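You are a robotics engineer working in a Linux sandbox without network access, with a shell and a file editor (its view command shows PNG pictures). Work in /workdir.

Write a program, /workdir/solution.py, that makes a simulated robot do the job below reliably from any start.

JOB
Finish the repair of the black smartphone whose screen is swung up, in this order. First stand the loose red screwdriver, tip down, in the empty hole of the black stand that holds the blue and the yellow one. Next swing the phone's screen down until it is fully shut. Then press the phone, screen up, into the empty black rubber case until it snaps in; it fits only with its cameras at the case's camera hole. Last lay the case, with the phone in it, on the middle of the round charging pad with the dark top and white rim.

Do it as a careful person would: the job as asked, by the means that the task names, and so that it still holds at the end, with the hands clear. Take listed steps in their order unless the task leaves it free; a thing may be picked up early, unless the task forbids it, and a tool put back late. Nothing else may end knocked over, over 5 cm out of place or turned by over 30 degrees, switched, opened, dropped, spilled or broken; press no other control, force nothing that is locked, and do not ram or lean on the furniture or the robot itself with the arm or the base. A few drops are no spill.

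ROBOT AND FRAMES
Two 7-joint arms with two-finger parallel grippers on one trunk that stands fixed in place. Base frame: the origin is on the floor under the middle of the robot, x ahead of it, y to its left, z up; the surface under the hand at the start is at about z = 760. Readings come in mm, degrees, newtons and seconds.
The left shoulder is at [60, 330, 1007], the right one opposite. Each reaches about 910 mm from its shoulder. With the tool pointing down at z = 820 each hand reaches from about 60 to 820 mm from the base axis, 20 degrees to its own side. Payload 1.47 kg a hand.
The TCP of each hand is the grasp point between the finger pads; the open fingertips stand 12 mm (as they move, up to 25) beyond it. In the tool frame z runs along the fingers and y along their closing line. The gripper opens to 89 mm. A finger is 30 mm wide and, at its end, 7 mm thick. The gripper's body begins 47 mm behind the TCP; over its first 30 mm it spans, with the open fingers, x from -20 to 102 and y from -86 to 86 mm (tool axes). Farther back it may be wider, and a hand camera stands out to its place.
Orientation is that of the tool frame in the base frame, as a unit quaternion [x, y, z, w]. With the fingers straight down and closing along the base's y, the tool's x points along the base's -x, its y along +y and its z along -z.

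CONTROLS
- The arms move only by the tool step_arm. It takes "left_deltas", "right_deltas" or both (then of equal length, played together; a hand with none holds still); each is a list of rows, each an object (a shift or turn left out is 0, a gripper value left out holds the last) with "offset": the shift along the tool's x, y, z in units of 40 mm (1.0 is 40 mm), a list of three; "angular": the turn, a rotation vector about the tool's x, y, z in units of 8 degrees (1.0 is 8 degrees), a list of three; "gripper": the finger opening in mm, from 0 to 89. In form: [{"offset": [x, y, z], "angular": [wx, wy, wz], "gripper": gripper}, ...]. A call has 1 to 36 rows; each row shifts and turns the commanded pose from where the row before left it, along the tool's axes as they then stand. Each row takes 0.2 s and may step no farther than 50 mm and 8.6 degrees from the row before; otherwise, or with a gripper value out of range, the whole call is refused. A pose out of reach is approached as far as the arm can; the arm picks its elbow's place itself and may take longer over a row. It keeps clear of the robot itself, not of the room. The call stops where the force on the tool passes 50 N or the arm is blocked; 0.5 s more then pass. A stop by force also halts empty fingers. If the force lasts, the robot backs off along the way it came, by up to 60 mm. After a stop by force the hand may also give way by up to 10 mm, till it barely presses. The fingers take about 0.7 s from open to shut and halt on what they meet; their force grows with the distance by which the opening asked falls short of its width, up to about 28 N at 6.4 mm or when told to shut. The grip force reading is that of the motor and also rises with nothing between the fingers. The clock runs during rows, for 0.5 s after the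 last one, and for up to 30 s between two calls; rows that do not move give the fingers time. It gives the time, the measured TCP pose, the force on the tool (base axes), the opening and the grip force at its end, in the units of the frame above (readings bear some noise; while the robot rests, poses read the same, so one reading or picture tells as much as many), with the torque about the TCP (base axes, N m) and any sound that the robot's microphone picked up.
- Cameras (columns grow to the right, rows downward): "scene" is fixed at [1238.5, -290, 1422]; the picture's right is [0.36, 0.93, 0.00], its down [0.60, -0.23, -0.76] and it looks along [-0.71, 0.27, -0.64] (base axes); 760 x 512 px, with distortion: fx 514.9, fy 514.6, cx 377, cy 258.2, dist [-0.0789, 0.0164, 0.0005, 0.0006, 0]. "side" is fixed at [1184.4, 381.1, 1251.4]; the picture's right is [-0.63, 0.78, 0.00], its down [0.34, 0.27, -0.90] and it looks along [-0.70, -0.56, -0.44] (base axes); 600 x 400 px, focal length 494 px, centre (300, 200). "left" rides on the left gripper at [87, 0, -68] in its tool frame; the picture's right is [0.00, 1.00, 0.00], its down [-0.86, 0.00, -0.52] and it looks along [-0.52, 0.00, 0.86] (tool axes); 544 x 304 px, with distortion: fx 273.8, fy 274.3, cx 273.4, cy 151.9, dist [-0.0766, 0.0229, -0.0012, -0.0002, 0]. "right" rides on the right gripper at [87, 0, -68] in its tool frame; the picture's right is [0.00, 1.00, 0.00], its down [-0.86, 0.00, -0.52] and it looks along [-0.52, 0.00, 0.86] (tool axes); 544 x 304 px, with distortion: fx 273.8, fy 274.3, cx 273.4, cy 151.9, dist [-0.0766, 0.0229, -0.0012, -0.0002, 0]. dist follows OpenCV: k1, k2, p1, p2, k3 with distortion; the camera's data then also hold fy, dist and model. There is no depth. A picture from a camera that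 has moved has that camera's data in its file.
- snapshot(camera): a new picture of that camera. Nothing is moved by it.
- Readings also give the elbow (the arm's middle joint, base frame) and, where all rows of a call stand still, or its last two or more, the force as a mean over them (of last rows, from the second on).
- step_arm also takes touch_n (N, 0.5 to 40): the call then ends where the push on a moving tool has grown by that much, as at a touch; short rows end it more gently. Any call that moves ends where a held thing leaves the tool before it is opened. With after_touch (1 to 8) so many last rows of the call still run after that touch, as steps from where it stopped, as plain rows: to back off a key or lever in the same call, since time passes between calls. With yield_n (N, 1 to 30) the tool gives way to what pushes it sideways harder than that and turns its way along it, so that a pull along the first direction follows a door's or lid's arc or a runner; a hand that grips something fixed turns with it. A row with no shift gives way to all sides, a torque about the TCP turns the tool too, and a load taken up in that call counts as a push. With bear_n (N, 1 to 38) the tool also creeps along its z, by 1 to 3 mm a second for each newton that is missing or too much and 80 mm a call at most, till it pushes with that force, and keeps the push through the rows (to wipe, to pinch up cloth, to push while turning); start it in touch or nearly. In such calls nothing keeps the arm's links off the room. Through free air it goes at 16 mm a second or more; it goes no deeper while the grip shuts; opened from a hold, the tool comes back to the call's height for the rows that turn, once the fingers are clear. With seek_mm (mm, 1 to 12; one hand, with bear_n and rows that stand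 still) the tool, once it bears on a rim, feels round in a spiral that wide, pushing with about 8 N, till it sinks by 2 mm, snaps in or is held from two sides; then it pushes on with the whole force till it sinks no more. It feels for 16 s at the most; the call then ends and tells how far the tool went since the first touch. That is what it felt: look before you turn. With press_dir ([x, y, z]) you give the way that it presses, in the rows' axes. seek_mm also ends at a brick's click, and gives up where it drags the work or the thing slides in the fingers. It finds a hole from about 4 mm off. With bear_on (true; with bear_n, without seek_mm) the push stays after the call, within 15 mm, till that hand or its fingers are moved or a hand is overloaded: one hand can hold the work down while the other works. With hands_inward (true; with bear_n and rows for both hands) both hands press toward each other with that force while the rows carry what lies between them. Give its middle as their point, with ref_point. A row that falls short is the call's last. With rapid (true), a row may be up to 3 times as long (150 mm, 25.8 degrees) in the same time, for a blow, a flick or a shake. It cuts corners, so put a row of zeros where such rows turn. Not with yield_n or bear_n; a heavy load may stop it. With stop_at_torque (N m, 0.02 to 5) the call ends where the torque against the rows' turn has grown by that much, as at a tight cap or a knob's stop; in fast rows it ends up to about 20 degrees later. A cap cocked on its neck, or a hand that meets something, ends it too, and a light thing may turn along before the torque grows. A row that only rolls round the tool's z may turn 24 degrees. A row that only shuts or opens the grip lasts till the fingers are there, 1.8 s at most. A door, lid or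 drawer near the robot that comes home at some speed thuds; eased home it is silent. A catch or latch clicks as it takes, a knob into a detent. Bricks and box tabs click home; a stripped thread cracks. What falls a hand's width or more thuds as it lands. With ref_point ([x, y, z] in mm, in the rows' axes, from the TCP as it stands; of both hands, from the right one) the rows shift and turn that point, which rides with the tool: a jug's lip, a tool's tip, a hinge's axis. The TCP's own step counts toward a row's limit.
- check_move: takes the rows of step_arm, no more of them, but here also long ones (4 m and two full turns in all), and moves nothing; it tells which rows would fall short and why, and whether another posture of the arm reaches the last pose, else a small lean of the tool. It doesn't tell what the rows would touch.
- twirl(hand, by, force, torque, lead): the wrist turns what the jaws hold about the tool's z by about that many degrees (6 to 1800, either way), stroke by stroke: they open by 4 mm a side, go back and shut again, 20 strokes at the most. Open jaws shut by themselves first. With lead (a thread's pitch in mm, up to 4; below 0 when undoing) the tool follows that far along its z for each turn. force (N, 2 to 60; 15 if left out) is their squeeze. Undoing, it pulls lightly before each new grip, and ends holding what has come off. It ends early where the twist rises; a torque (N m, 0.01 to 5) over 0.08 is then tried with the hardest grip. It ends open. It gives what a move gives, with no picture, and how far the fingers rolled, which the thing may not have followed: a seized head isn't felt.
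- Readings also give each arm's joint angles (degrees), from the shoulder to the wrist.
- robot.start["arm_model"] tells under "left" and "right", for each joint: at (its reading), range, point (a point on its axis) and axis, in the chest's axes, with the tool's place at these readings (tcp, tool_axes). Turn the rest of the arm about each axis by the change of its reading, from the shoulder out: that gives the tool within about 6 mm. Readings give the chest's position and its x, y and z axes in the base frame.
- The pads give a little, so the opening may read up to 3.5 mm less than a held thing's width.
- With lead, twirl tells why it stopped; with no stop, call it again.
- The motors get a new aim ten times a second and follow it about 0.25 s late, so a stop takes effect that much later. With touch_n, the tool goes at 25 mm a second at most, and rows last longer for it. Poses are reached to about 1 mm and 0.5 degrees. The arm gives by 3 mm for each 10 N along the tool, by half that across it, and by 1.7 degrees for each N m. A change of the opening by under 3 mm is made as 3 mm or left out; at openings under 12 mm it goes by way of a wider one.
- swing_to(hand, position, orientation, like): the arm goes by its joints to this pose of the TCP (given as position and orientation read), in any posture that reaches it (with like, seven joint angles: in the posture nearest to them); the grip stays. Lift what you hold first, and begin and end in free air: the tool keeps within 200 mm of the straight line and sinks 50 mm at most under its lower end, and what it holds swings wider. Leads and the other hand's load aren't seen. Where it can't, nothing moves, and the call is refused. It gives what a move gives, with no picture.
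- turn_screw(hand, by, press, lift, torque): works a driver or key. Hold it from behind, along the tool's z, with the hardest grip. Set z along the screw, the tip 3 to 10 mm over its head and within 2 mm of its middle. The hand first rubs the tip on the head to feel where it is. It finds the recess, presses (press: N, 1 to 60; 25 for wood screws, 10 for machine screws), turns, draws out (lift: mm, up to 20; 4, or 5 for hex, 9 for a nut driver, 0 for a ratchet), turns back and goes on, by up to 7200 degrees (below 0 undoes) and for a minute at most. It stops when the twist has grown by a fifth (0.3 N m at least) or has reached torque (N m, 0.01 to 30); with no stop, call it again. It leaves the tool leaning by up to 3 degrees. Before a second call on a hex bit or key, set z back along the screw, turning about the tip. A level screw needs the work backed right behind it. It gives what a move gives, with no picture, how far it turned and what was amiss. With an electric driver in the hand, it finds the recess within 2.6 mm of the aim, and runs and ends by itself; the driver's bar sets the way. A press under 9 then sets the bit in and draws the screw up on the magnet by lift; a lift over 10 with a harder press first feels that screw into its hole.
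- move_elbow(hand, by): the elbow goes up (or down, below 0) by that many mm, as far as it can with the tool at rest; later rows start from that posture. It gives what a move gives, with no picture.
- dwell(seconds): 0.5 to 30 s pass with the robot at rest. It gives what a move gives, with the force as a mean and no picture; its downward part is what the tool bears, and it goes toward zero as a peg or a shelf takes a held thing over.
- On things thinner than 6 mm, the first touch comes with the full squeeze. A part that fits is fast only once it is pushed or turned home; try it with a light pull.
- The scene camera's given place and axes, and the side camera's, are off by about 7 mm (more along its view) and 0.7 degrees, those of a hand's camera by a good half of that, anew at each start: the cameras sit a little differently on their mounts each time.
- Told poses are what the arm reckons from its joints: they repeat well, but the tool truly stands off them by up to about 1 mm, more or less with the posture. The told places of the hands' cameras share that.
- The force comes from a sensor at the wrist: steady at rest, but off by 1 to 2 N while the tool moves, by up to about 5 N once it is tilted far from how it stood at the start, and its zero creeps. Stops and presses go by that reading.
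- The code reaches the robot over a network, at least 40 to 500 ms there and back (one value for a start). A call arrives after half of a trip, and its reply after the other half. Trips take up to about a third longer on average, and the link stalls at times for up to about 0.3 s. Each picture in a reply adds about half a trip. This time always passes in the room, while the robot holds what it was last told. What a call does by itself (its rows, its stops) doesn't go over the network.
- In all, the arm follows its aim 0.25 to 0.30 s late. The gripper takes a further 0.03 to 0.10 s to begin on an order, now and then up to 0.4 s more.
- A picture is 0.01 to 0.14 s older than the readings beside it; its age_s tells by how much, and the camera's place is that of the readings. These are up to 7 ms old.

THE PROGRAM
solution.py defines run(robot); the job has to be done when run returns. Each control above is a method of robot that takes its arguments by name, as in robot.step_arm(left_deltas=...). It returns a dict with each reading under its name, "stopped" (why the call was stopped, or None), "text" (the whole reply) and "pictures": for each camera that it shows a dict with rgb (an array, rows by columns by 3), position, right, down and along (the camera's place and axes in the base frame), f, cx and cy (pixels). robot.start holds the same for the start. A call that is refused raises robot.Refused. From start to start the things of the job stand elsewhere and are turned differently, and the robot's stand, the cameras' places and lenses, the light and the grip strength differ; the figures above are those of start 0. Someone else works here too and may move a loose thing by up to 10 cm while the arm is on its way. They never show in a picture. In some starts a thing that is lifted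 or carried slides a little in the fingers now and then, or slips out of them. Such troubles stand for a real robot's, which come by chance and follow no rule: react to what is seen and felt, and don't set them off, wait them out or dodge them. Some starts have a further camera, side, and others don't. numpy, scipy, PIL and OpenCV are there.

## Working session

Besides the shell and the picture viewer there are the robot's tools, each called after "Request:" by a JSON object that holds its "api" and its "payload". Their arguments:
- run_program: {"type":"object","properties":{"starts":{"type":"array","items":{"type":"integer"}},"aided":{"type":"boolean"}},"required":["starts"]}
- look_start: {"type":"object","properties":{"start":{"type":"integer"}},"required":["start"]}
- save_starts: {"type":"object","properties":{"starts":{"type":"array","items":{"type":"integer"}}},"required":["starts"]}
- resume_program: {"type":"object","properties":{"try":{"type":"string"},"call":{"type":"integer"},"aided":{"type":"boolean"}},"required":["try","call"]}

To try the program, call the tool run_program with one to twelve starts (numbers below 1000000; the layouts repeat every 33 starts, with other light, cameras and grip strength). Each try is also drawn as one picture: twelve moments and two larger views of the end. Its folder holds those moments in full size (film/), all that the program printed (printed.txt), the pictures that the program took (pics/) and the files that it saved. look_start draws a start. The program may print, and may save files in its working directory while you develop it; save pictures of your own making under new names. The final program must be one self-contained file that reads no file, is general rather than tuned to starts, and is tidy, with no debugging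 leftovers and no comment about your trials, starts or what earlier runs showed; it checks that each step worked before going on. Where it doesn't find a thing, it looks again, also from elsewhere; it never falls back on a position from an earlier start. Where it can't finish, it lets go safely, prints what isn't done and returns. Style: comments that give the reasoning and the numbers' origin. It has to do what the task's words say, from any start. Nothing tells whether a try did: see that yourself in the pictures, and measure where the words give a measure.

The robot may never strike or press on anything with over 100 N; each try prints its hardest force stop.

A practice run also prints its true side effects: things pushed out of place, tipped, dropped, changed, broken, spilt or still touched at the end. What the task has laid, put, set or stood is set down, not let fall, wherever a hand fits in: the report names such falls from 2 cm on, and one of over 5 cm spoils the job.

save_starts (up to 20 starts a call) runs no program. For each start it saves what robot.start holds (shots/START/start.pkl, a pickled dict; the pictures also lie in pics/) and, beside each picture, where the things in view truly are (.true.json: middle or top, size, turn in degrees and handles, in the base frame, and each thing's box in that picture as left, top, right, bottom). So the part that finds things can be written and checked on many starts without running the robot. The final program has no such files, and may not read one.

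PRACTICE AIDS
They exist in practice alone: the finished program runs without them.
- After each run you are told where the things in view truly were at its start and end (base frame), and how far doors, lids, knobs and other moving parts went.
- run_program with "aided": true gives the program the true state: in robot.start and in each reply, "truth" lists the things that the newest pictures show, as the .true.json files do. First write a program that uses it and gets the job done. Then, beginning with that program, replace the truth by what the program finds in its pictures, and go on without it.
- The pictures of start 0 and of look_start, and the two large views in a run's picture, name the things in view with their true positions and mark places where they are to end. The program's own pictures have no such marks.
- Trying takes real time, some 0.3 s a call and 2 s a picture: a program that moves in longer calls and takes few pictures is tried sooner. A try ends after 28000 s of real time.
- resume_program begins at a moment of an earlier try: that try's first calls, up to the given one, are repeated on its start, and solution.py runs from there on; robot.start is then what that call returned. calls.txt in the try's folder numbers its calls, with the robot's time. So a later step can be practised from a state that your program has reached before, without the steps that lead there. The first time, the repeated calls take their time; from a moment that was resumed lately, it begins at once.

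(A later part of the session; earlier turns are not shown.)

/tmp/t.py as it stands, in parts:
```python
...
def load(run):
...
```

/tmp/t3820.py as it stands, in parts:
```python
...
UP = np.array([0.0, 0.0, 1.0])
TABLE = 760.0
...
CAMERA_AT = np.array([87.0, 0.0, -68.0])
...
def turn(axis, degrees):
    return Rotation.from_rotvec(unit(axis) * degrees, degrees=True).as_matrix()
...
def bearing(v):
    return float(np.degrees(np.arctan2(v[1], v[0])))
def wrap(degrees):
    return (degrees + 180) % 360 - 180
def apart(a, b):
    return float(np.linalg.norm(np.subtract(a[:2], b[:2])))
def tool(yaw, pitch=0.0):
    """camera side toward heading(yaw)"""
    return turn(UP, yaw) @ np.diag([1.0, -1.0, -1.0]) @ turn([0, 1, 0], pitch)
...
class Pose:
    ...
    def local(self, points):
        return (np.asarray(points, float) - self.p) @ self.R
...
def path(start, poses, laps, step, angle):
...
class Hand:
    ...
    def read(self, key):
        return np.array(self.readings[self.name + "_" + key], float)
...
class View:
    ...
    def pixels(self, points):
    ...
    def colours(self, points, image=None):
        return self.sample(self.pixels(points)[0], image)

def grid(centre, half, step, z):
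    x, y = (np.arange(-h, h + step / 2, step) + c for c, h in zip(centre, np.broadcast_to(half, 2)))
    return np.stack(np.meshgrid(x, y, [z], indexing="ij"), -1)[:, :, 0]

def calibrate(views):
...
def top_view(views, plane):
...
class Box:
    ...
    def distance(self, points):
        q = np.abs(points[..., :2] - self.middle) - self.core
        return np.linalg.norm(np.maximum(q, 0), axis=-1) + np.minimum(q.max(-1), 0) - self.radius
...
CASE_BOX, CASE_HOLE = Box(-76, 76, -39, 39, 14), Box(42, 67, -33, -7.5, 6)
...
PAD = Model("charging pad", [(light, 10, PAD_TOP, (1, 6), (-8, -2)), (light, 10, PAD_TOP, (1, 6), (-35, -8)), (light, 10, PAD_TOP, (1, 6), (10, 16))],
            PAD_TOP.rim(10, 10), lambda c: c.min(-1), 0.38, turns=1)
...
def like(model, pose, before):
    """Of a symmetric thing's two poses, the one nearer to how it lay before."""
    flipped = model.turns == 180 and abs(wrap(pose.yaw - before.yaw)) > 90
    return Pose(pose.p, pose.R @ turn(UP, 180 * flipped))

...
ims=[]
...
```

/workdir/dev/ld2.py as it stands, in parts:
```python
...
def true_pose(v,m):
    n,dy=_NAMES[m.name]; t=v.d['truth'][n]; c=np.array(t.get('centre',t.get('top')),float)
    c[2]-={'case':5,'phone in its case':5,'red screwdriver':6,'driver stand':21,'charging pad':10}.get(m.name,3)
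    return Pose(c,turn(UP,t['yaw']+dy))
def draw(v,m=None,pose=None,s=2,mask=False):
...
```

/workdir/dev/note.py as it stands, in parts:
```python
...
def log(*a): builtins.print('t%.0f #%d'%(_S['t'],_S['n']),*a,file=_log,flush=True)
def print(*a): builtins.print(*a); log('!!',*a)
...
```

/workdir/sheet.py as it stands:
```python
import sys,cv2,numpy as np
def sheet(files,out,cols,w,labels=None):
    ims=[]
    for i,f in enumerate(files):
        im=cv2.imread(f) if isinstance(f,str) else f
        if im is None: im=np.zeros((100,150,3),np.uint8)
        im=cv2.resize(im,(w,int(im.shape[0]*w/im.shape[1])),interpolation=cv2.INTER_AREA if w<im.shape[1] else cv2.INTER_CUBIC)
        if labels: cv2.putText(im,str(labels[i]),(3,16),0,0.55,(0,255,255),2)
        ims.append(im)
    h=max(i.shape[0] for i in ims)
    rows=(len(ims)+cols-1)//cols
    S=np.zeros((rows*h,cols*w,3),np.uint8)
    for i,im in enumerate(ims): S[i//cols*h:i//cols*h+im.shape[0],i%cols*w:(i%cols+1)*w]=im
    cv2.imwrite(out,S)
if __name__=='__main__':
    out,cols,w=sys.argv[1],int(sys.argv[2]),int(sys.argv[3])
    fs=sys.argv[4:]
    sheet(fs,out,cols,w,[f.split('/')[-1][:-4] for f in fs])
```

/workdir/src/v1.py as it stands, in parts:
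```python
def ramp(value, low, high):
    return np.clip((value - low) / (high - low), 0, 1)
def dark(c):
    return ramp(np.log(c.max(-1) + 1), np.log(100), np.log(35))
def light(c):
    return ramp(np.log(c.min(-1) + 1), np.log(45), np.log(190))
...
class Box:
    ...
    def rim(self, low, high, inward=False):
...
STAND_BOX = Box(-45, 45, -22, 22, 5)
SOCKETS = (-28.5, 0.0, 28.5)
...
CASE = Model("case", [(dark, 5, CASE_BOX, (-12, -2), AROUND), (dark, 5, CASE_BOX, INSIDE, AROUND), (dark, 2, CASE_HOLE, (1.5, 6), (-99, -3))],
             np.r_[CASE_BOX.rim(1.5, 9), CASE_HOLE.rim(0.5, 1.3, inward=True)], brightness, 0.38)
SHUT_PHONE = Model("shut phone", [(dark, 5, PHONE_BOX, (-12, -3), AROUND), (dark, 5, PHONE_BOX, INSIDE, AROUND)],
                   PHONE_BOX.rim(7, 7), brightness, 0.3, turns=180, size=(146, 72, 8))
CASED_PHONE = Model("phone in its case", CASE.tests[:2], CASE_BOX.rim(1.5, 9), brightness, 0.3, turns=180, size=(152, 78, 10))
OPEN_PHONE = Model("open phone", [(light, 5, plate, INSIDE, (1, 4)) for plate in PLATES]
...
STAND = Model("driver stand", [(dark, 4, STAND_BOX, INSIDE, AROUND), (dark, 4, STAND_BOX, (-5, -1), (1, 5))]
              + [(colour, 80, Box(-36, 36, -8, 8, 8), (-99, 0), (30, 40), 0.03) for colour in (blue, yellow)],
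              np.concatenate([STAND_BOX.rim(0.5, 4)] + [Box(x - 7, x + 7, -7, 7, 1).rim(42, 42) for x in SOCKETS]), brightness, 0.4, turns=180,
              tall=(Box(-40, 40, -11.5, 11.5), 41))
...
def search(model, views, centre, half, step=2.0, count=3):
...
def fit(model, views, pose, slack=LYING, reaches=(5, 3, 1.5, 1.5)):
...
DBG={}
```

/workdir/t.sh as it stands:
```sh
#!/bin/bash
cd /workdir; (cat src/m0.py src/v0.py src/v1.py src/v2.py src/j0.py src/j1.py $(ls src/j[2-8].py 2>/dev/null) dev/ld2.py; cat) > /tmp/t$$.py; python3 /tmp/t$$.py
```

View /workdir/v/a.png

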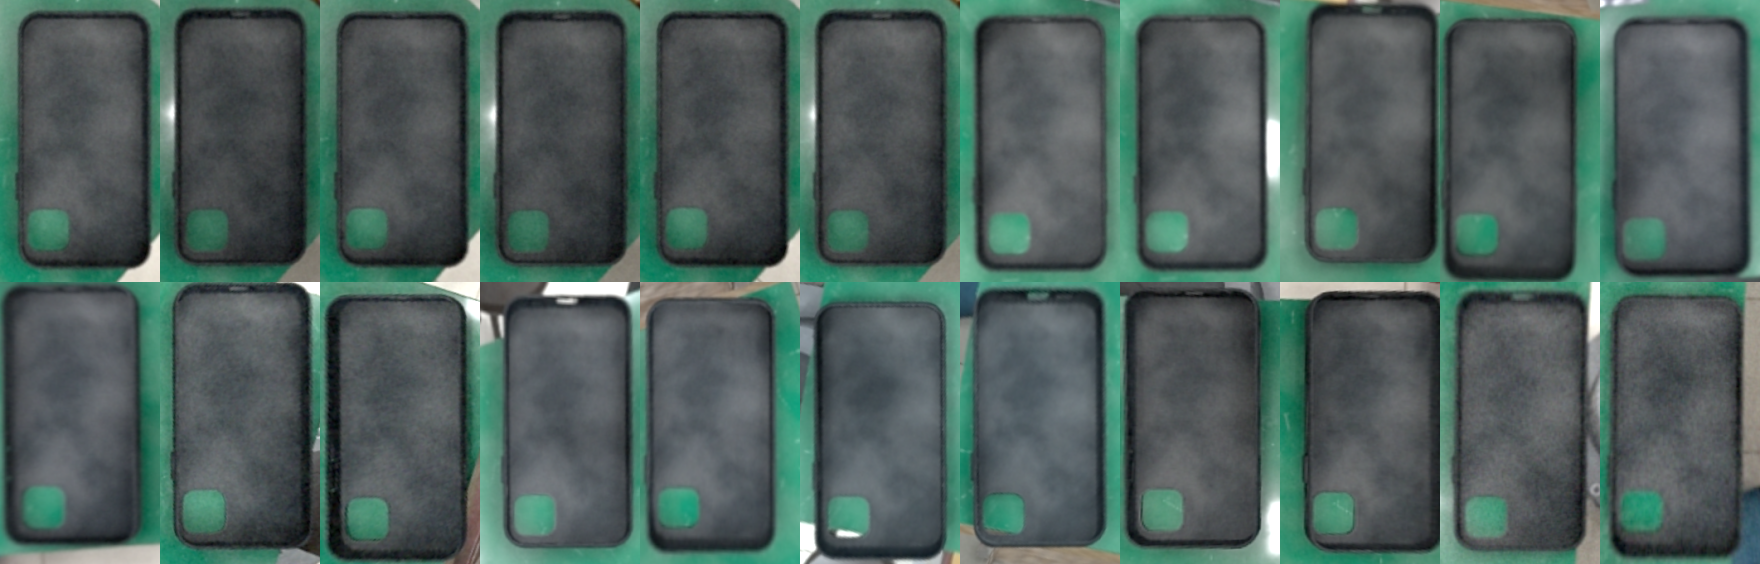

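```bash
cd /workdir; python3 - <<'EOF'
s=open('src/v1.py').read()
s=s.replace("""def dark(c):
    return ramp(np.log(c.max(-1) + 1), np.log(100), np.log(35))
""","""def unblack(c):
    return 2 * c.max(-1) - c.min(-1)
def dark(c):
    return ramp(np.log(unblack(c) + 1), np.log(125), np.log(48))
""")
s=s.replace("inward=True)], brightness, 0.38)","inward=True)], unblack, 0.38)").replace("PHONE_BOX.rim(7, 7), brightness","PHONE_BOX.rim(7, 7), unblack").replace("CASE_BOX.rim(1.5, 9), brightness","CASE_BOX.rim(1.5, 9), unblack")
s=s.replace("np.concatenate([STAND_BOX.rim(0.5, 4)] + [Box(x - 7, x + 7, -7, 7, 1).rim(42, 42) for x in SOCKETS]), brightness","STAND_BOX.rim(0.5, 4), unblack")
open('src/v1.py','w').write(s)
EOF
cat >> dev/ld2.py <<'EOF'
def load15(run):
    def pic(f):
        d=json.load(open(f[:-4]+'.json')); d['rgb']=cv2.imread(f)[...,::-1]; return d
    D=json.load(open(run+'/data.json')); M={'left':np.zeros(6),'right':np.zeros(6)}
    fs=[f for f in sorted(glob.glob(run+'/pics/*.png')) if not os.path.basename(f).startswith('000')]
    V=[]
    for h in M:
        d=pic(f'{run}/pics/000_{h}.png'); R=tool(180); v=View(d,M[h],Pose(np.array(d['position'])-R@CAMERA_AT,R),89); v.tag='survey'; v.hand=h; V.append(v)
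    for f,(tag,h,p,R,w) in zip(fs,D['tags']):
        v=View(pic(f),M[h],Pose(p,np.array(R)),w); v.tag=tag; v.hand=h; V.append(v)
    for v in V: v.d={'truth':D['truth']}
    for h in M: calibrate([v for v in V if v.tag=='survey' and v.hand==h])
    return V
RUNS=sorted(glob.glob('/workdir/runs/015_*'))
EOF
./t.sh <<'EOF'
TH=[(CASE,'case'),(STAND,'stand')]
out={m.name:[] for m,*_ in TH}; ims=[]
for run in RUNS:
    V=load15(run); S=[v for v in V if v.tag=='survey']
    for m,tag in TH:
        T=true_pose(V[0],m)
        F=search(m,S,np.array([500,0]),(330,700),2.5)
        s=' '.join('%.2f/%.1f%s'%(sc,fit(m,sorted(S,key=lambda v:apart(v.place,P.p))[:4],P)[1],'*' if apart(P.p,T.p)<8 else ' ') for sc,P in F)
        W=[v for v in V if v.tag==tag][:2]
        G=search(m,W,T.p,130,count=2); P,q=fit(m,W,like(m,G[0][1],T))
        s+=' | %.2f %.2f %s %.1f q%.2f sw %.1f'%(G[0][0],G[1][0],T.local(P.p)[:2],wrap(P.yaw-T.yaw),q,DBG['swell'])
        out[m.name].append(run[-2:]+' '+s)
        if m is STAND and len(ims)<6:
            for v in W:
                u=v.pixels(T.p+15*UP)[0]; im=draw(v,m,P,5); x,y=(u*5).astype(int); ims.append(cv2.getRectSubPix(im,(640,640),(float(x),float(y))))
for k in out: print(k); print('\n'.join(out[k]))
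sheet(ims,'v/a.png',3,500)
EOF
```

```text
case
t0 0.70/0.9* 0.37/0.4  0.35/0.2  | 0.81 0.34 [-0.5 -0.3] 0.3 q0.96 sw 0.0
10 0.74/1.0* 0.41/0.6  0.36/0.2  | 0.77 0.30 [-0.4  0.6] -0.3 q0.94 sw -0.2
13 0.64/1.0* 0.35/0.2  0.34/0.5  | 0.68 0.30 [-0.6 -1.5] 0.4 q0.96 sw -0.2
15 0.63/1.0* 0.52/0.5  0.42/0.5  | 0.73 0.30 [-0.9 -0. ] 0.0 q0.84 sw -0.4
17 0.66/0.9* 0.37/0.1  0.35/0.5  | 0.80 0.29 [ 0.2 -0.3] 0.3 q0.87 sw -0.0
21 0.57/1.0* 0.34/0.2  0.34/0.2  | 0.75 0.31 [ 1.2 -0.4] -0.0 q0.90 sw 0.0
23 0.64/1.0* 0.44/0.5  0.35/0.2  | 0.65 0.28 [-1.6  1.2] 0.6 q0.89 sw 0.1
t6 0.77/1.0* 0.35/0.2  0.35/0.5  | 0.75 0.37 [ 0.1 -0.9] -0.6 q0.93 sw -0.3
driver stand
t0 0.83/1.0* 0.31/0.0  0.28/0.4  | 0.83 0.13 [0.5 0.1] -0.0 q0.93 sw -0.3
10 0.79/1.0* 0.31/0.4  0.21/0.0  | 0.85 0.15 [-1.8 -0.3] -0.2 q0.92 sw -0.3
13 0.79/1.0* 0.28/0.0  0.16/0.5  | 0.82 0.14 [0.  1.3] -0.2 q0.94 sw -0.1
15 0.87/1.0* 0.34/0.4  0.27/0.4  | 0.85 0.15 [ 0.  -1.4] -0.0 q0.95 sw 0.0
17 0.82/0.9* 0.32/0.3  0.17/0.7  | 0.83 0.14 [-0.1 -0.4] 0.2 q0.93 sw -0.1
21 0.79/1.0* 0.24/0.7  0.20/0.0  | 0.81 0.14 [-0.2 -0.9] 0.1 q0.93 sw -0.1
23 0.73/0.9* 0.25/0.0  0.18/0.4  | 0.77 0.11 [-2.2  0.5] -0.1 q0.89 sw -0.0
t6 0.79/0.9* 0.18/0.0  0.17/0.8  | 0.84 0.15 [ 0.5 -0.5] 0.0 q0.93 sw 0.1
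```

View /workdir/v/a.png

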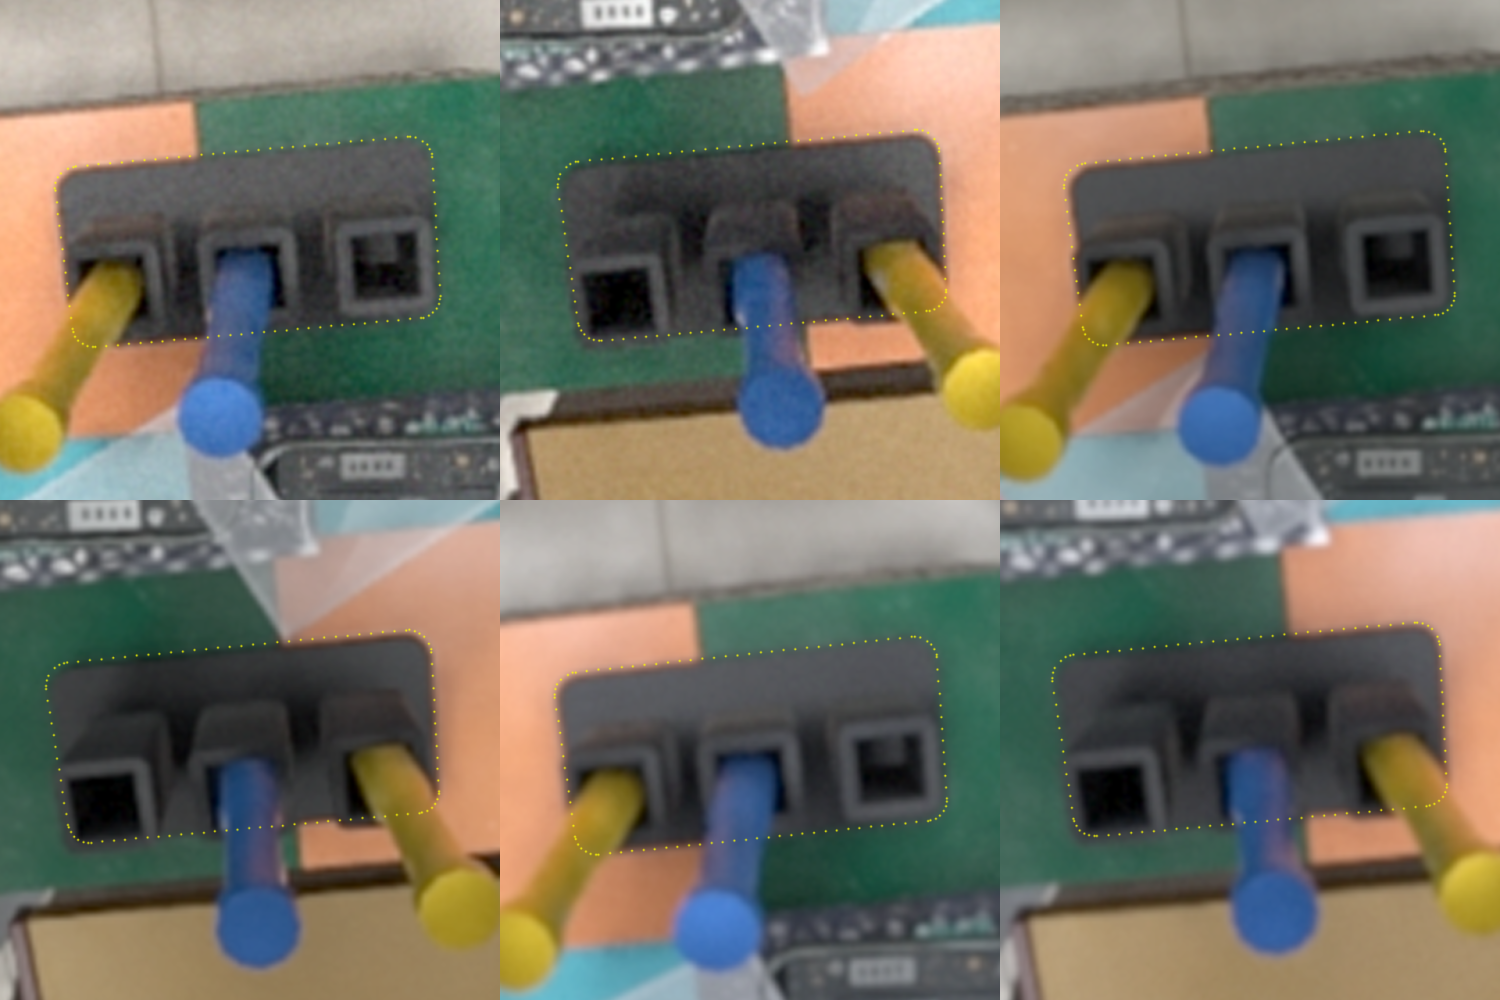

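```bash
cd /workdir; ./t.sh <<'EOF'
ims=[]
for run in RUNS:
    V=load15(run); W=[v for v in V if v.tag=='pad']; T=true_pose(V[0],PAD)
    t=V[0].d['truth']; print(run[-2:],t['charging pad'],t['wireless charging pad plug'].get('centre'),t['wireless charging pad cord'])
    for v in (W[0],W[2]):
        ims.append(np.ascontiguousarray(v.colours(grid(T.p,125,0.6,770))[0][::-1,::-1,::-1]).astype(np.uint8))
sheet(ims,'v/a.png',4,417,[r[-2:] for r in RUNS for _ in (0,1)])
EOF
```

```text
t0 {'name': 'charging pad', 'top': [676.0, -218.0, 770.0], 'size': [90.0, 90.0], 'yaw': 144.0} [672.0, -346.0, 772.0] {'name': 'wireless charging pad cord', 'centre': [632.0, -247.0, 782.0], 'corners': [[651.0, -325.0, 783.0], [636.0, -183.0, 766.0], [625.0, -182.0, 772.0], [651.0, -325.0, 783.0]], 'top_z': 791.0}
10 {'name': 'charging pad', 'top': [597.0, -219.0, 770.0], 'size': [90.0, 90.0], 'yaw': 115.0} [636.0, -311.0, 772.0] {'name': 'wireless charging pad cord', 'centre': [594.0, -215.0, 791.0], 'corners': [[615.0, -290.0, 783.0], [576.0, -161.0, 777.0], [575.0, -162.0, 785.0], [615.0, -290.0, 783.0]], 'top_z': 801.0}
13 {'name': 'charging pad', 'top': [638.0, -185.0, 770.0], 'size': [90.0, 90.0], 'yaw': 40.0} [636.0, -311.0, 772.0] {'name': 'wireless charging pad cord', 'centre': [650.0, -219.0, 783.0], 'corners': [[615.0, -290.0, 783.0], [686.0, -160.0, 768.0], [674.0, -155.0, 766.0], [613.0, -285.0, 787.0]], 'top_z': 791.0}
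15 {'name': 'charging pad', 'top': [632.0, 70.0, 770.0], 'size': [90.0, 90.0], 'yaw': 174.0} [720.0, -20.0, 772.0] {'name': 'wireless charging pad cord', 'centre': [626.0, 31.0, 785.0], 'corners': [[690.0, -20.0, 783.0], [581.0, 80.0, 766.0], [576.0, 80.0, 772.0], [690.0, -20.0, 783.0]], 'top_z': 791.0}
17 {'name': 'charging pad', 'top': [582.0, 321.0, 770.0], 'size': [90.0, 90.0], 'yaw': 177.0} [670.0, 230.0, 772.0] {'name': 'wireless charging pad cord', 'centre': [574.0, 279.0, 783.0], 'corners': [[640.0, 230.0, 783.0], [530.0, 329.0, 766.0], [525.0, 327.0, 771.0], [640.0, 230.0, 783.0]], 'top_z': 790.0}
21 {'name': 'charging pad', 'top': [603.0, -219.0, 770.0], 'size': [90.0, 90.0], 'yaw': 35.0} [601.0, -346.0, 772.0] {'name': 'wireless charging pad cord', 'centre': [617.0, -255.0, 782.0], 'corners': [[580.0, -325.0, 783.0], [654.0, -198.0, 767.0], [642.0, -192.0, 766.0], [578.0, -320.0, 787.0]], 'top_z': 791.0}
23 {'name': 'charging pad', 'top': [611.0, -207.0, 770.0], 'size': [90.0, 90.0], 'yaw': 134.0} [636.0, -311.0, 772.0] {'name': 'wireless charging pad cord', 'centre': [590.0, -215.0, 790.0], 'corners': [[615.0, -290.0, 783.0], [575.0, -162.0, 771.0], [568.0, -163.0, 783.0], [615.0, -290.0, 783.0]], 'top_z': 800.0}
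t6 {'name': 'charging pad', 'top': [753.0, -414.0, 770.0], 'size': [90.0, 90.0], 'yaw': 126.0} [672.0, -346.0, 772.0] {'name': 'wireless charging pad cord', 'centre': [683.0, -323.0, 776.0], 'corners': [[725.0, -376.0, 767.0], [727.0, -355.0, 772.0], [644.0, -295.0, 777.0], [640.0, -302.0, 789.0]], 'top_z': 791.0}Traceback (most recent call last):
  File "/tmp/t3873.py", line 814, in <module>
    for v in (W[0],W[2]):
                   ~^^^
IndexError: list index out of range
```

View /workdir/v/a.png

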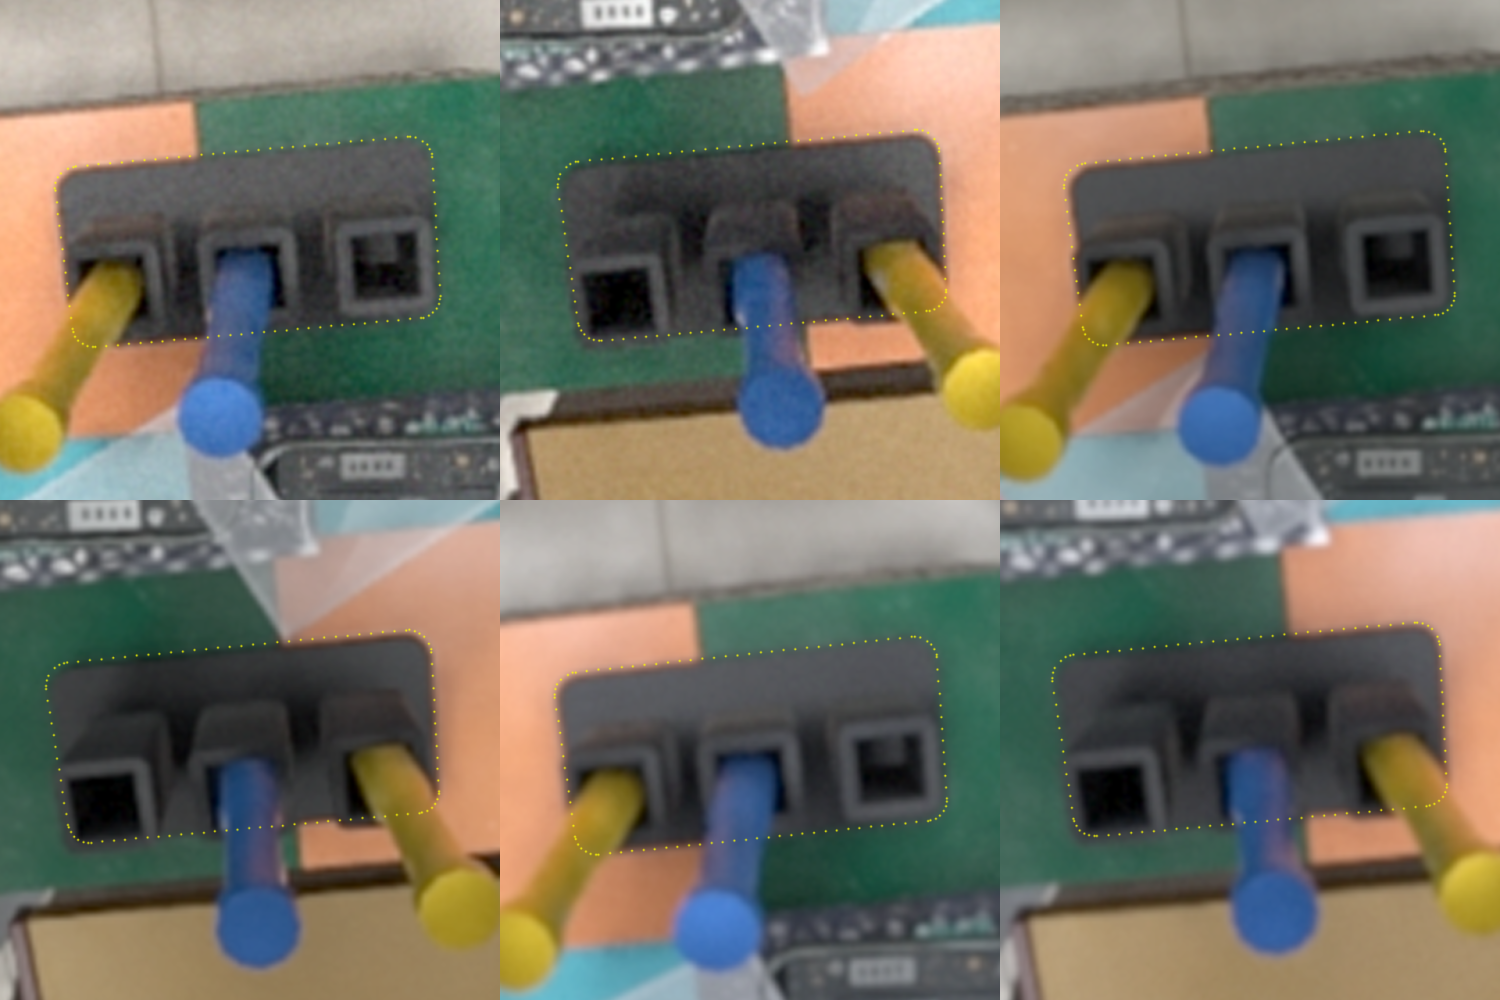

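```bash
cd /workdir; ./t.sh <<'EOF'
ims=[]
for run in RUNS:
    V=load15(run); W=[v for v in V if v.tag=='pad']; T=true_pose(V[0],PAD)
    for v in (W[0],W[min(2,len(W)-1)]):
        ims.append(np.ascontiguousarray(v.colours(grid(T.p,125,0.6,770))[0][::-1,::-1,::-1]).astype(np.uint8))
sheet(ims,'v/a.png',4,380,[r[-2:] for r in RUNS for _ in (0,1)])
rows=[]
for s in range(33):
    T={}
    for f in glob.glob(f'shots/{s}/**/*.true.json',recursive=True):
        d=json.load(open(f)); d=d.get('things',d) if isinstance(d,dict) else d
        for t in d: T[t['name']]=t
    try:
        p=np.array(T['charging pad']['top'][:2]); c=T['wireless charging pad cord']; e=np.array(c['corners'][0][:2])
        rows.append('%d: d%.0f exit%+.0f top%.0f mid%.0f'%(s,apart(p,e),wrap(T['charging pad']['yaw']-bearing(e-p)),c['top_z']-770,apart(p,c['centre'])))
    except KeyError: rows.append('%d: ?'%s)
print(' | '.join(rows))
EOF
```

```text
0: d110 exit-113 top21 mid53 | 1: ? | 2: ? | 3: ? | 4: d111 exit-93 top25 mid64 | 5: ? | 6: ? | 7: ? | 8: ? | 9: ? | 10: ? | 11: d111 exit-68 top30 mid78 | 12: d110 exit-108 top22 mid54 | 13: ? | 14: ? | 15: ? | 16: d110 exit-117 top21 mid50 | 17: ? | 18: d76 exit-157 top31 mid9 | 19: ? | 20: ? | 21: ? | 22: ? | 23: d83 exit-139 top30 mid22 | 24: ? | 25: d105 exit-133 top21 mid38 | 26: ? | 27: d109 exit-122 top20 mid47 | 28: ? | 29: ? | 30: d108 exit+137 top21 mid39 | 31: ? | 32: ?
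```

View /workdir/v/a.png

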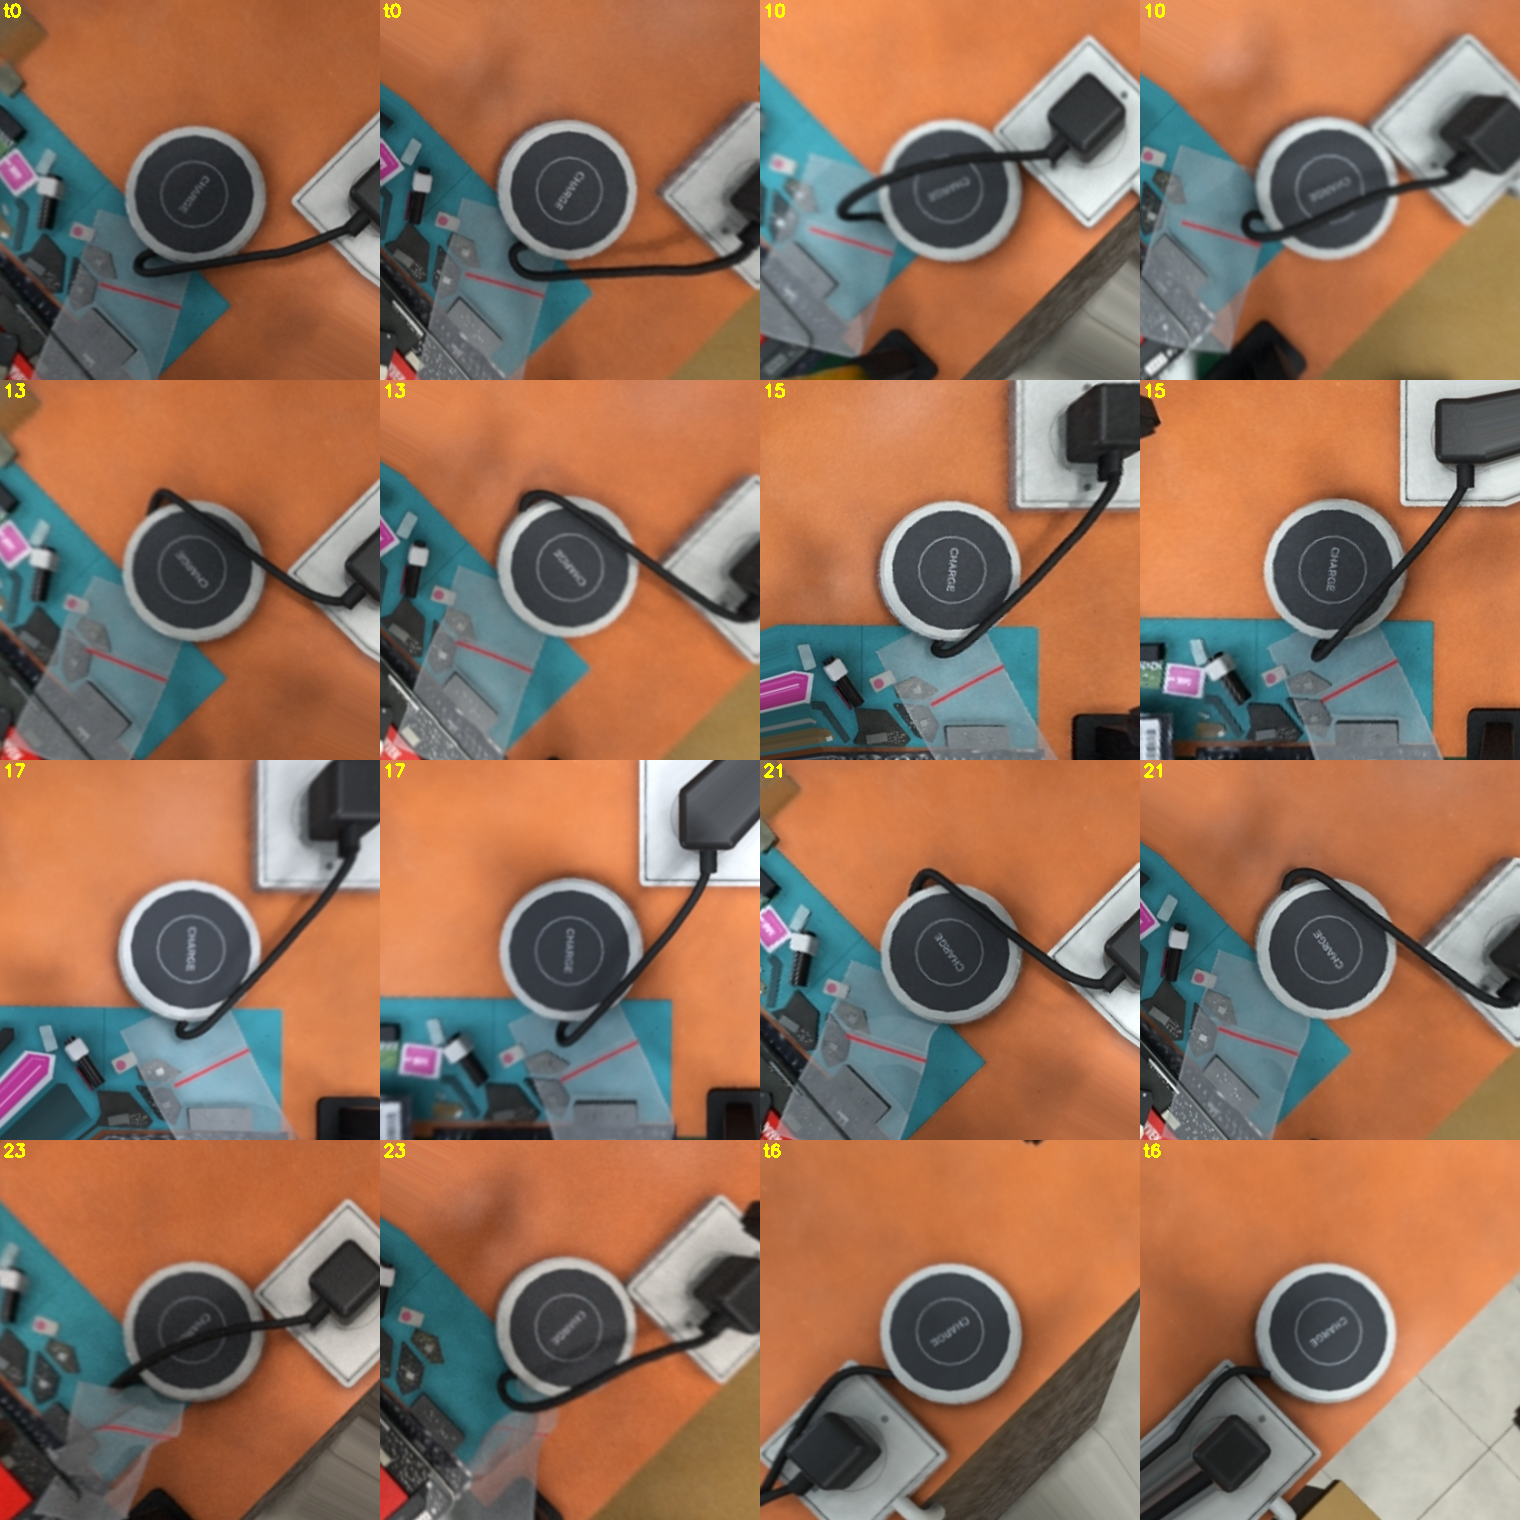

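```bash
cd /workdir; cat > src/v2.py <<'EOF'

CORD_RADIUS = 2.5

def trace_cord(views, pad):
    plane = grid(pad, 140, 1.0, pad[2])
    heights = np.arange(-8, 45, 1.0)
    lines = []
    for view in views:
        tone = np.log(unblack(cv2.GaussianBlur(view.rgb, None, 0.7)) + 10)
        sides = cv2.morphologyEx(tone, cv2.MORPH_CLOSE, cv2.getStructuringElement(cv2.MORPH_ELLIPSE, (11, 11)))
        black = np.median(view.colours(grid(pad, 24, 3.0, pad[2]), tone)[0])
        line = ramp(sides - tone, 0.1, 0.3) * ramp(black - tone, -0.15, 0.1)
        lines.append(cv2.GaussianBlur(line.astype(np.float32), None, 1.2))
    agreement = []
    for height in heights:
        line, seen = map(np.array, zip(*(view.colours(plane + height * UP, image) for view, image in zip(views, lines))))
        agreement.append(np.where(seen, line + 0.02, 1).prod(0) ** (1 / np.maximum(seen.sum(0), 1)) * (seen.sum(0) >= min(3, len(views))))
    agreement = ndimage.gaussian_filter(np.array(agreement), 1.0)
    best, level = agreement.max(0), heights[agreement.argmax(0)]
    crest = (best > 0.45) & (best > 0.93 * cv2.dilate(best, np.ones((3, 3))))
    DBG.update(best=best)
    return (plane + level[..., None] * UP)[crest]
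EOF
./t.sh <<'EOF'
import time
ims=[]
for run in RUNS:
    V=load15(run); W=[v for v in V if v.tag=='pad']; T=true_pose(V[0],PAD); calibrate([v for v in V if v.hand==W[0].hand and v.tag in('survey','pad')])
    P,q=fit(PAD,W,T); pad=P.p+10*UP
    t=time.time(); C=trace_cord(W,pad); print(run[-2:],len(W),len(C),'%.1fs'%(time.time()-t),'top',C[:,2].max()+2.5,V[0].d['truth']['wireless charging pad cord']['top_z'])
    pl=grid(pad,140,0.6,770); im=(top_view(W,pl)[0]*0.8).astype(np.uint8)[...,::-1].copy()
    for o in C:
        i=((o-pl[0,0])/0.6).astype(int); h=o[2]-pad[2]
        cv2.rectangle(im,(i[1]-1,i[0]-1),(i[1]+1,i[0]+1),(255,255,255) if h<-2 else (0,0,255) if h<9 else (255,0,255) if h<13 else (0,255,255) if h<16 else (0,255,0) if h<22 else (255,255,0),-1)
    ims.append(np.ascontiguousarray(im[::-1,::-1]))
sheet(ims,'v/a.png',4,467,[r[-2:] for r in RUNS])
T=V[0].d['truth']
for k in T:
    if 'plug' in k or 'socket' in k or 'outlet' in k: print(T[k])
EOF
```

```text
t0 4 1031 0.9s top 816.4943284836024 791.0
10 4 732 0.9s top 816.4983539776065 801.0
13 4 853 0.8s top 809.4950648528416 791.0
15 4 1436 0.8s top 816.4946598416559 791.0
17 4 1782 0.8s top 816.5027699543668 790.0
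21 4 1205 0.8s top 811.4960866323999 791.0
23 4 968 0.8s top 816.4943631482806 800.0
t6 2 567 0.5s top 816.4983845653456 791.0
{'name': 'wireless charging pad plug', 'centre': [672.0, -346.0, 772.0], 'size': [36.0, 40.0, 43.0], 'yaw': -135.0, 'tilt': 0, 'foot_top_z': [750.0, 793.0]}
{'name': 'black test plug', 'centre': [671.0, -117.0, 766.0], 'size': [38.0, 15.0, 10.0], 'yaw': 170.0, 'tilt': 4, 'foot_top_z': [760.0, 772.0]}
```

View /workdir/v/a.png

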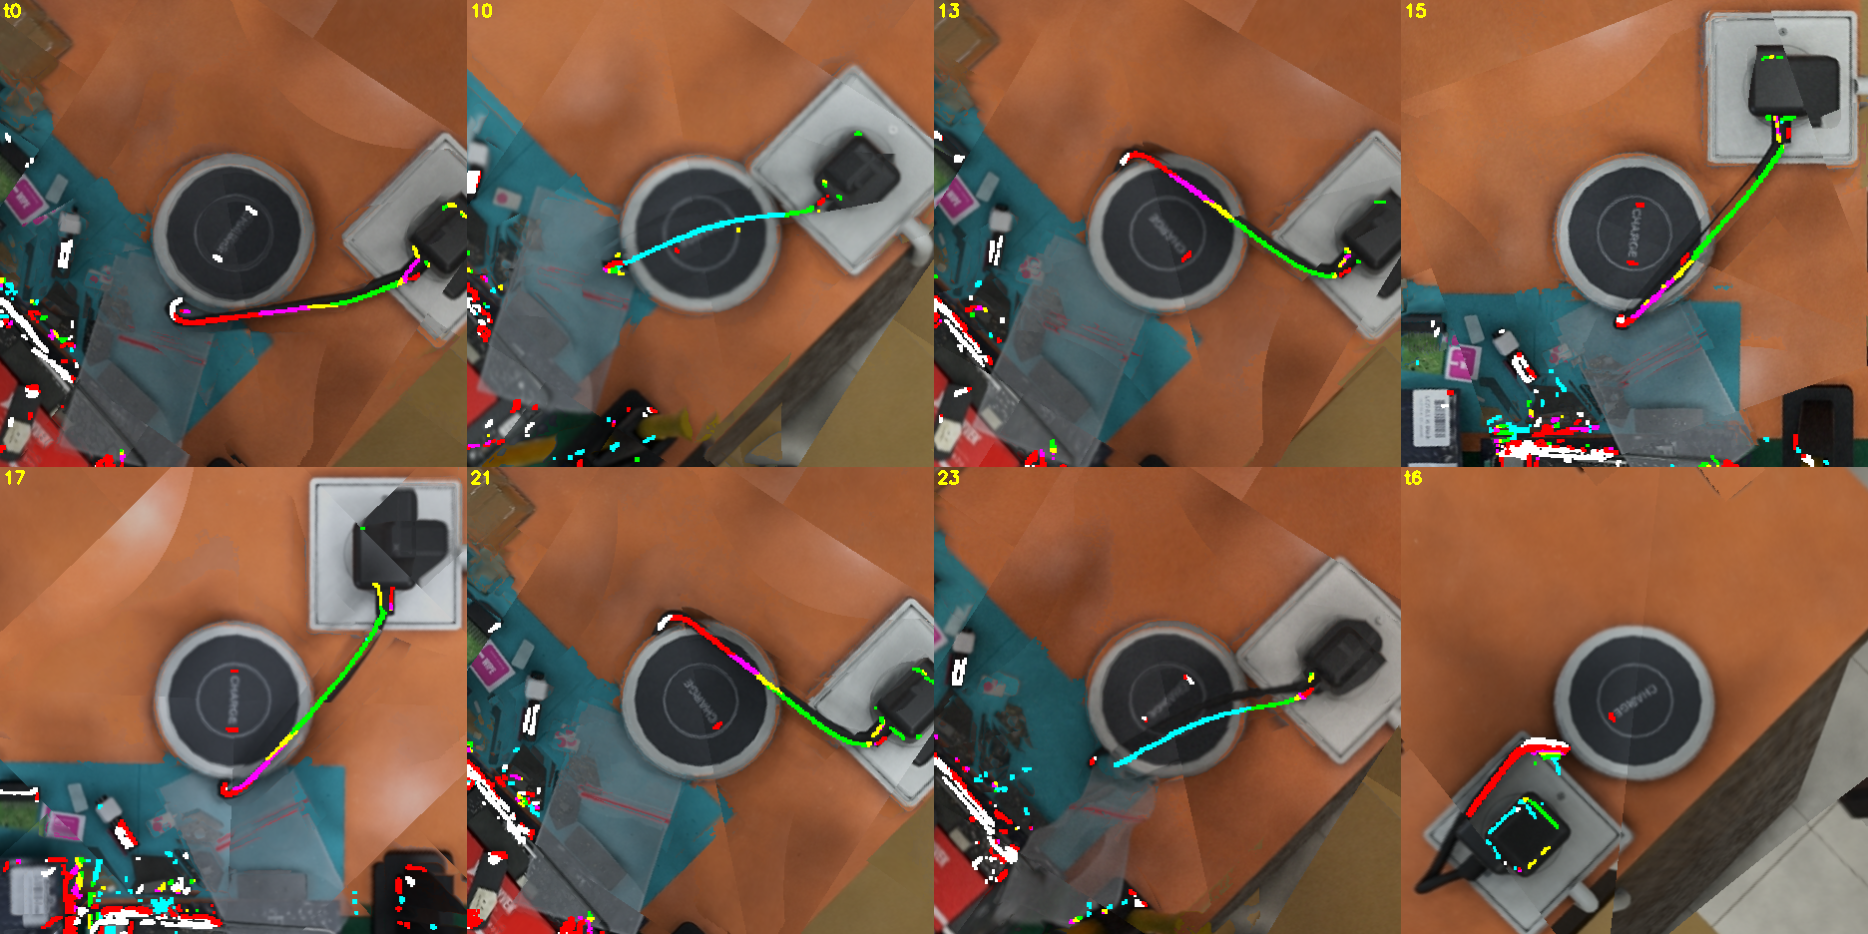

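```bash
cd /workdir; python3 - <<'EOF'
s=open('src/v2.py').read()
a=s.index("    DBG.update(best=best)")
s=s[:a]+'''    patches, _ = ndimage.label(best > 0.35, np.ones((3, 3)))
    on_disc = np.linalg.norm(plane - pad, axis=2) < 36
    crest &= np.isin(patches, patches[~on_disc]) & (level > -2)
    cord = (plane + level[..., None] * UP)[crest]
    return cord[np.unique(cord // 2.5, axis=0, return_index=True)[1]]

def trace_blocks(views, pad):
    plane = grid(pad, 200, 2.0, pad[2] + 18)
    shade, seen = map(np.array, zip(*(view.colours(plane, dark(view.rgb)) for view in views)))
    solid = (np.where(seen, shade, 1).min(0) > 0.4) & (seen.sum(0) >= min(3, len(views))) & (np.linalg.norm(plane - pad, axis=2) > 55)
    solid = ndimage.binary_opening(solid, np.ones((6, 6)))
    return plane[solid & ~ndimage.binary_erosion(solid)][::2] - 13 * UP

def clutter(views, pad):
    plane = grid(pad, 230, 2.0, TABLE)
    rough, count = 0, 0
    for view in views:
        colour, seen = view.colours(plane)
        seen = cv2.erode(seen.astype(np.uint8), np.ones((7, 7)))
        contrast = cv2.morphologyEx(cv2.GaussianBlur(colour, None, 0.8), cv2.MORPH_GRADIENT, np.ones((5, 5))).max(2)
        rough, count = rough + seen * ramp(contrast, 15, 40), count + seen
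    rough = (rough + 0.1) / (count + 0.2) * (np.linalg.norm(plane - pad, axis=2) > 55)
    return plane[::3, ::3].reshape(-1, 3), rough[::3, ::3].ravel()

def ways_onto_pad(views, pad):
    obstacles = np.r_[trace_cord(views, pad), trace_blocks(views, pad)] - pad
    ground, rough = clutter(views, pad)
    places = grid((-81, 0), (81, 39), 3.0, 0)
    ways = []
    for yaw in range(0, 360, 6):
        local, floor = obstacles @ turn(UP, yaw), (ground - pad) @ turn(UP, yaw)
        local = local[Box(-190, 76, -90, 90).distance(local) < 10]
        relative = local - places[:, :, None]
        beside = CASE_BOX.distance(relative)
        over = local[:, 2] - 11
        room_above = beside.min(2, initial=99) - CORD_RADIUS
        room_level = np.where(over > 0, np.hypot(np.maximum(beside, 0), over), beside).min(2, initial=99) - CORD_RADIUS
        relative[..., 1] = np.abs(relative[..., 1]) - np.maximum(local[:, 2], 0) / 5
        room_fingers = Box(-15, 15, 30, 48).distance(relative).min(2, initial=99) - CORD_RADIUS
        for back, aside in itertools.product((0, 30, 60, 84, 108), (0, -12, 12, -24, 24)):
            swept = Box(-76 - back, 76, min(aside, 0) - 39, max(aside, 0) + 39, 14)
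            effort = np.hypot(back, 2 * aside) / 50 + rough[swept.distance(floor) < 10].sum() / 60
            share = np.linspace(1, 0, 1 + int(max(back, abs(aside)) / 3))
            for off, grip in itertools.product((0, -3, 3, -6, 6, -9, 9), (-3, -15, -27, -39, -51)):
                i, j = np.round(54 - share * back / 3).astype(int), np.round(13 + (off + share * aside) / 3).astype(int)
                rooms = room_above[i[0], j[0]], room_level[i, j].min(), room_fingers[i + grip // 3, j].min()
                squeeze = np.maximum(np.subtract((3.5, 1.5, 2), rooms), 0) @ (2, 1.2, 1.2)
                cost = squeeze + effort + 0.4 * abs(off) + 0.05 * off ** 2 + (grip / 28) ** 2
                ways.append((cost, yaw, grip, off, back, aside, rooms))
    DBG.update(obs=obstacles+pad)
    return sorted(ways)
'''
open('src/v2.py','w').write(s)
EOF
cat > dev/t7.py <<'EOF'
import time
def show_way(W,pad,way,obs):
    pl=grid(pad,170,0.75,770); im=(top_view(W,pl)[0]*0.8).astype(np.uint8)[...,::-1].copy()
    for o in obs:
        i=((o-pl[0,0])/0.75).astype(int); h=o[2]-pad[2]
        cv2.rectangle(im,(i[1]-1,i[0]-1),(i[1]+1,i[0]+1),(255,255,255) if h<-2 else (0,0,255) if h<9 else (255,0,255) if h<13 else (0,255,255) if h<16 else (0,255,0) if h<22 else (255,255,0),-1)
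    _,yaw,grip,off,back,aside,room=way
    for b,d,c in ((CASE_BOX,(0,off,0),(255,255,255)),(Box(-15+grip,15+grip,-48,48,1),(0,off,0),(255,255,255)),(CASE_BOX,(-back,off+aside,0),(255,150,0))):
        e=b.rim(0,0); pts=((pad+(np.c_[e[:,:2],e[:,2]]+d)@turn(UP,yaw).T-pl[0,0])/0.75).astype(int)
        cv2.polylines(im,[cv2.convexHull(pts[:,1::-1].astype(np.int32).copy())],True,c)
    return np.ascontiguousarray(im[::-1,::-1])
EOF
(cat dev/t7.py; cat <<'EOF'
ims=[]
for run in RUNS:
    V=load15(run); W=[v for v in V if v.tag=='pad']; T=true_pose(V[0],PAD); calibrate([v for v in V if v.hand==W[0].hand and v.tag in('survey','pad')])
    P,q=fit(PAD,W,T); pad=P.p+10*UP
    t=time.time(); ways=ways_onto_pad(W,pad); print(run[-2:],len(DBG['obs']),'%.1fs'%(time.time()-t))
    w0=ways[0]; w1=[w for w in ways if abs(wrap(w[1]-w0[1]))>30][0]
    for w in (w0,w1): print('    %.1f'%w[0],w[1:6],np.array(w[6]))
    ims.append(show_way(W,pad,ways[0],DBG['obs']))
sheet(ims,'v/a.png',4,454,[r[-2:] for r in RUNS])
EOF
) | ./t.sh
```

```text
t0 297 4.7s
    6.0 (96, -3, -6, 0, 0) [6.9 6.9 2.7]
    6.0 (276, -3, 6, 0, 0) [6.9 6.9 2.7]
10 275 5.0s
    32.2 (210, -27, 9, 108, 0) [ 24.2 -15.4   1.9]
    34.6 (30, -39, -6, 108, 0) [ 18.8 -18.4   2.5]
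13 245 4.5s
    29.7 (246, -27, -9, 0, -24) [ 7.5 -3.1 -8.2]
    32.6 (66, -15, 9, 0, 24) [  7.5  -3.1 -11.1]
15 414 5.6s
    24.5 (300, -51, 9, 0, 24) [ 5.9 -5.4  0.3]
    29.5 (132, -3, -9, 0, -12) [  7.   -2.  -10.4]
17 603 6.3s
    11.2 (282, -39, 3, 30, 24) [ 4.6 -1.5  6.7]
    21.4 (120, -3, -6, 0, -24) [ 6.9  1.1 -9.3]
21 346 5.0s
    23.7 (246, -51, -9, 0, -24) [ 8.3 -2.7 -1.4]
    30.6 (60, -3, 9, 0, 24) [ 12.5  -1.3 -11.3]
23 306 5.2s
    2.6 (198, -3, 0, 84, 0) [22.5  7.9  3.6]
    5.2 (234, -27, 0, 84, 0) [11.3  4.   5.1]
t6 256 5.2s
    1.4 (48, -15, 0, 0, 0) [6.7 6.7 6.5]
    1.4 (192, -3, 0, 0, 0) [3.7 3.7 3.8]
```

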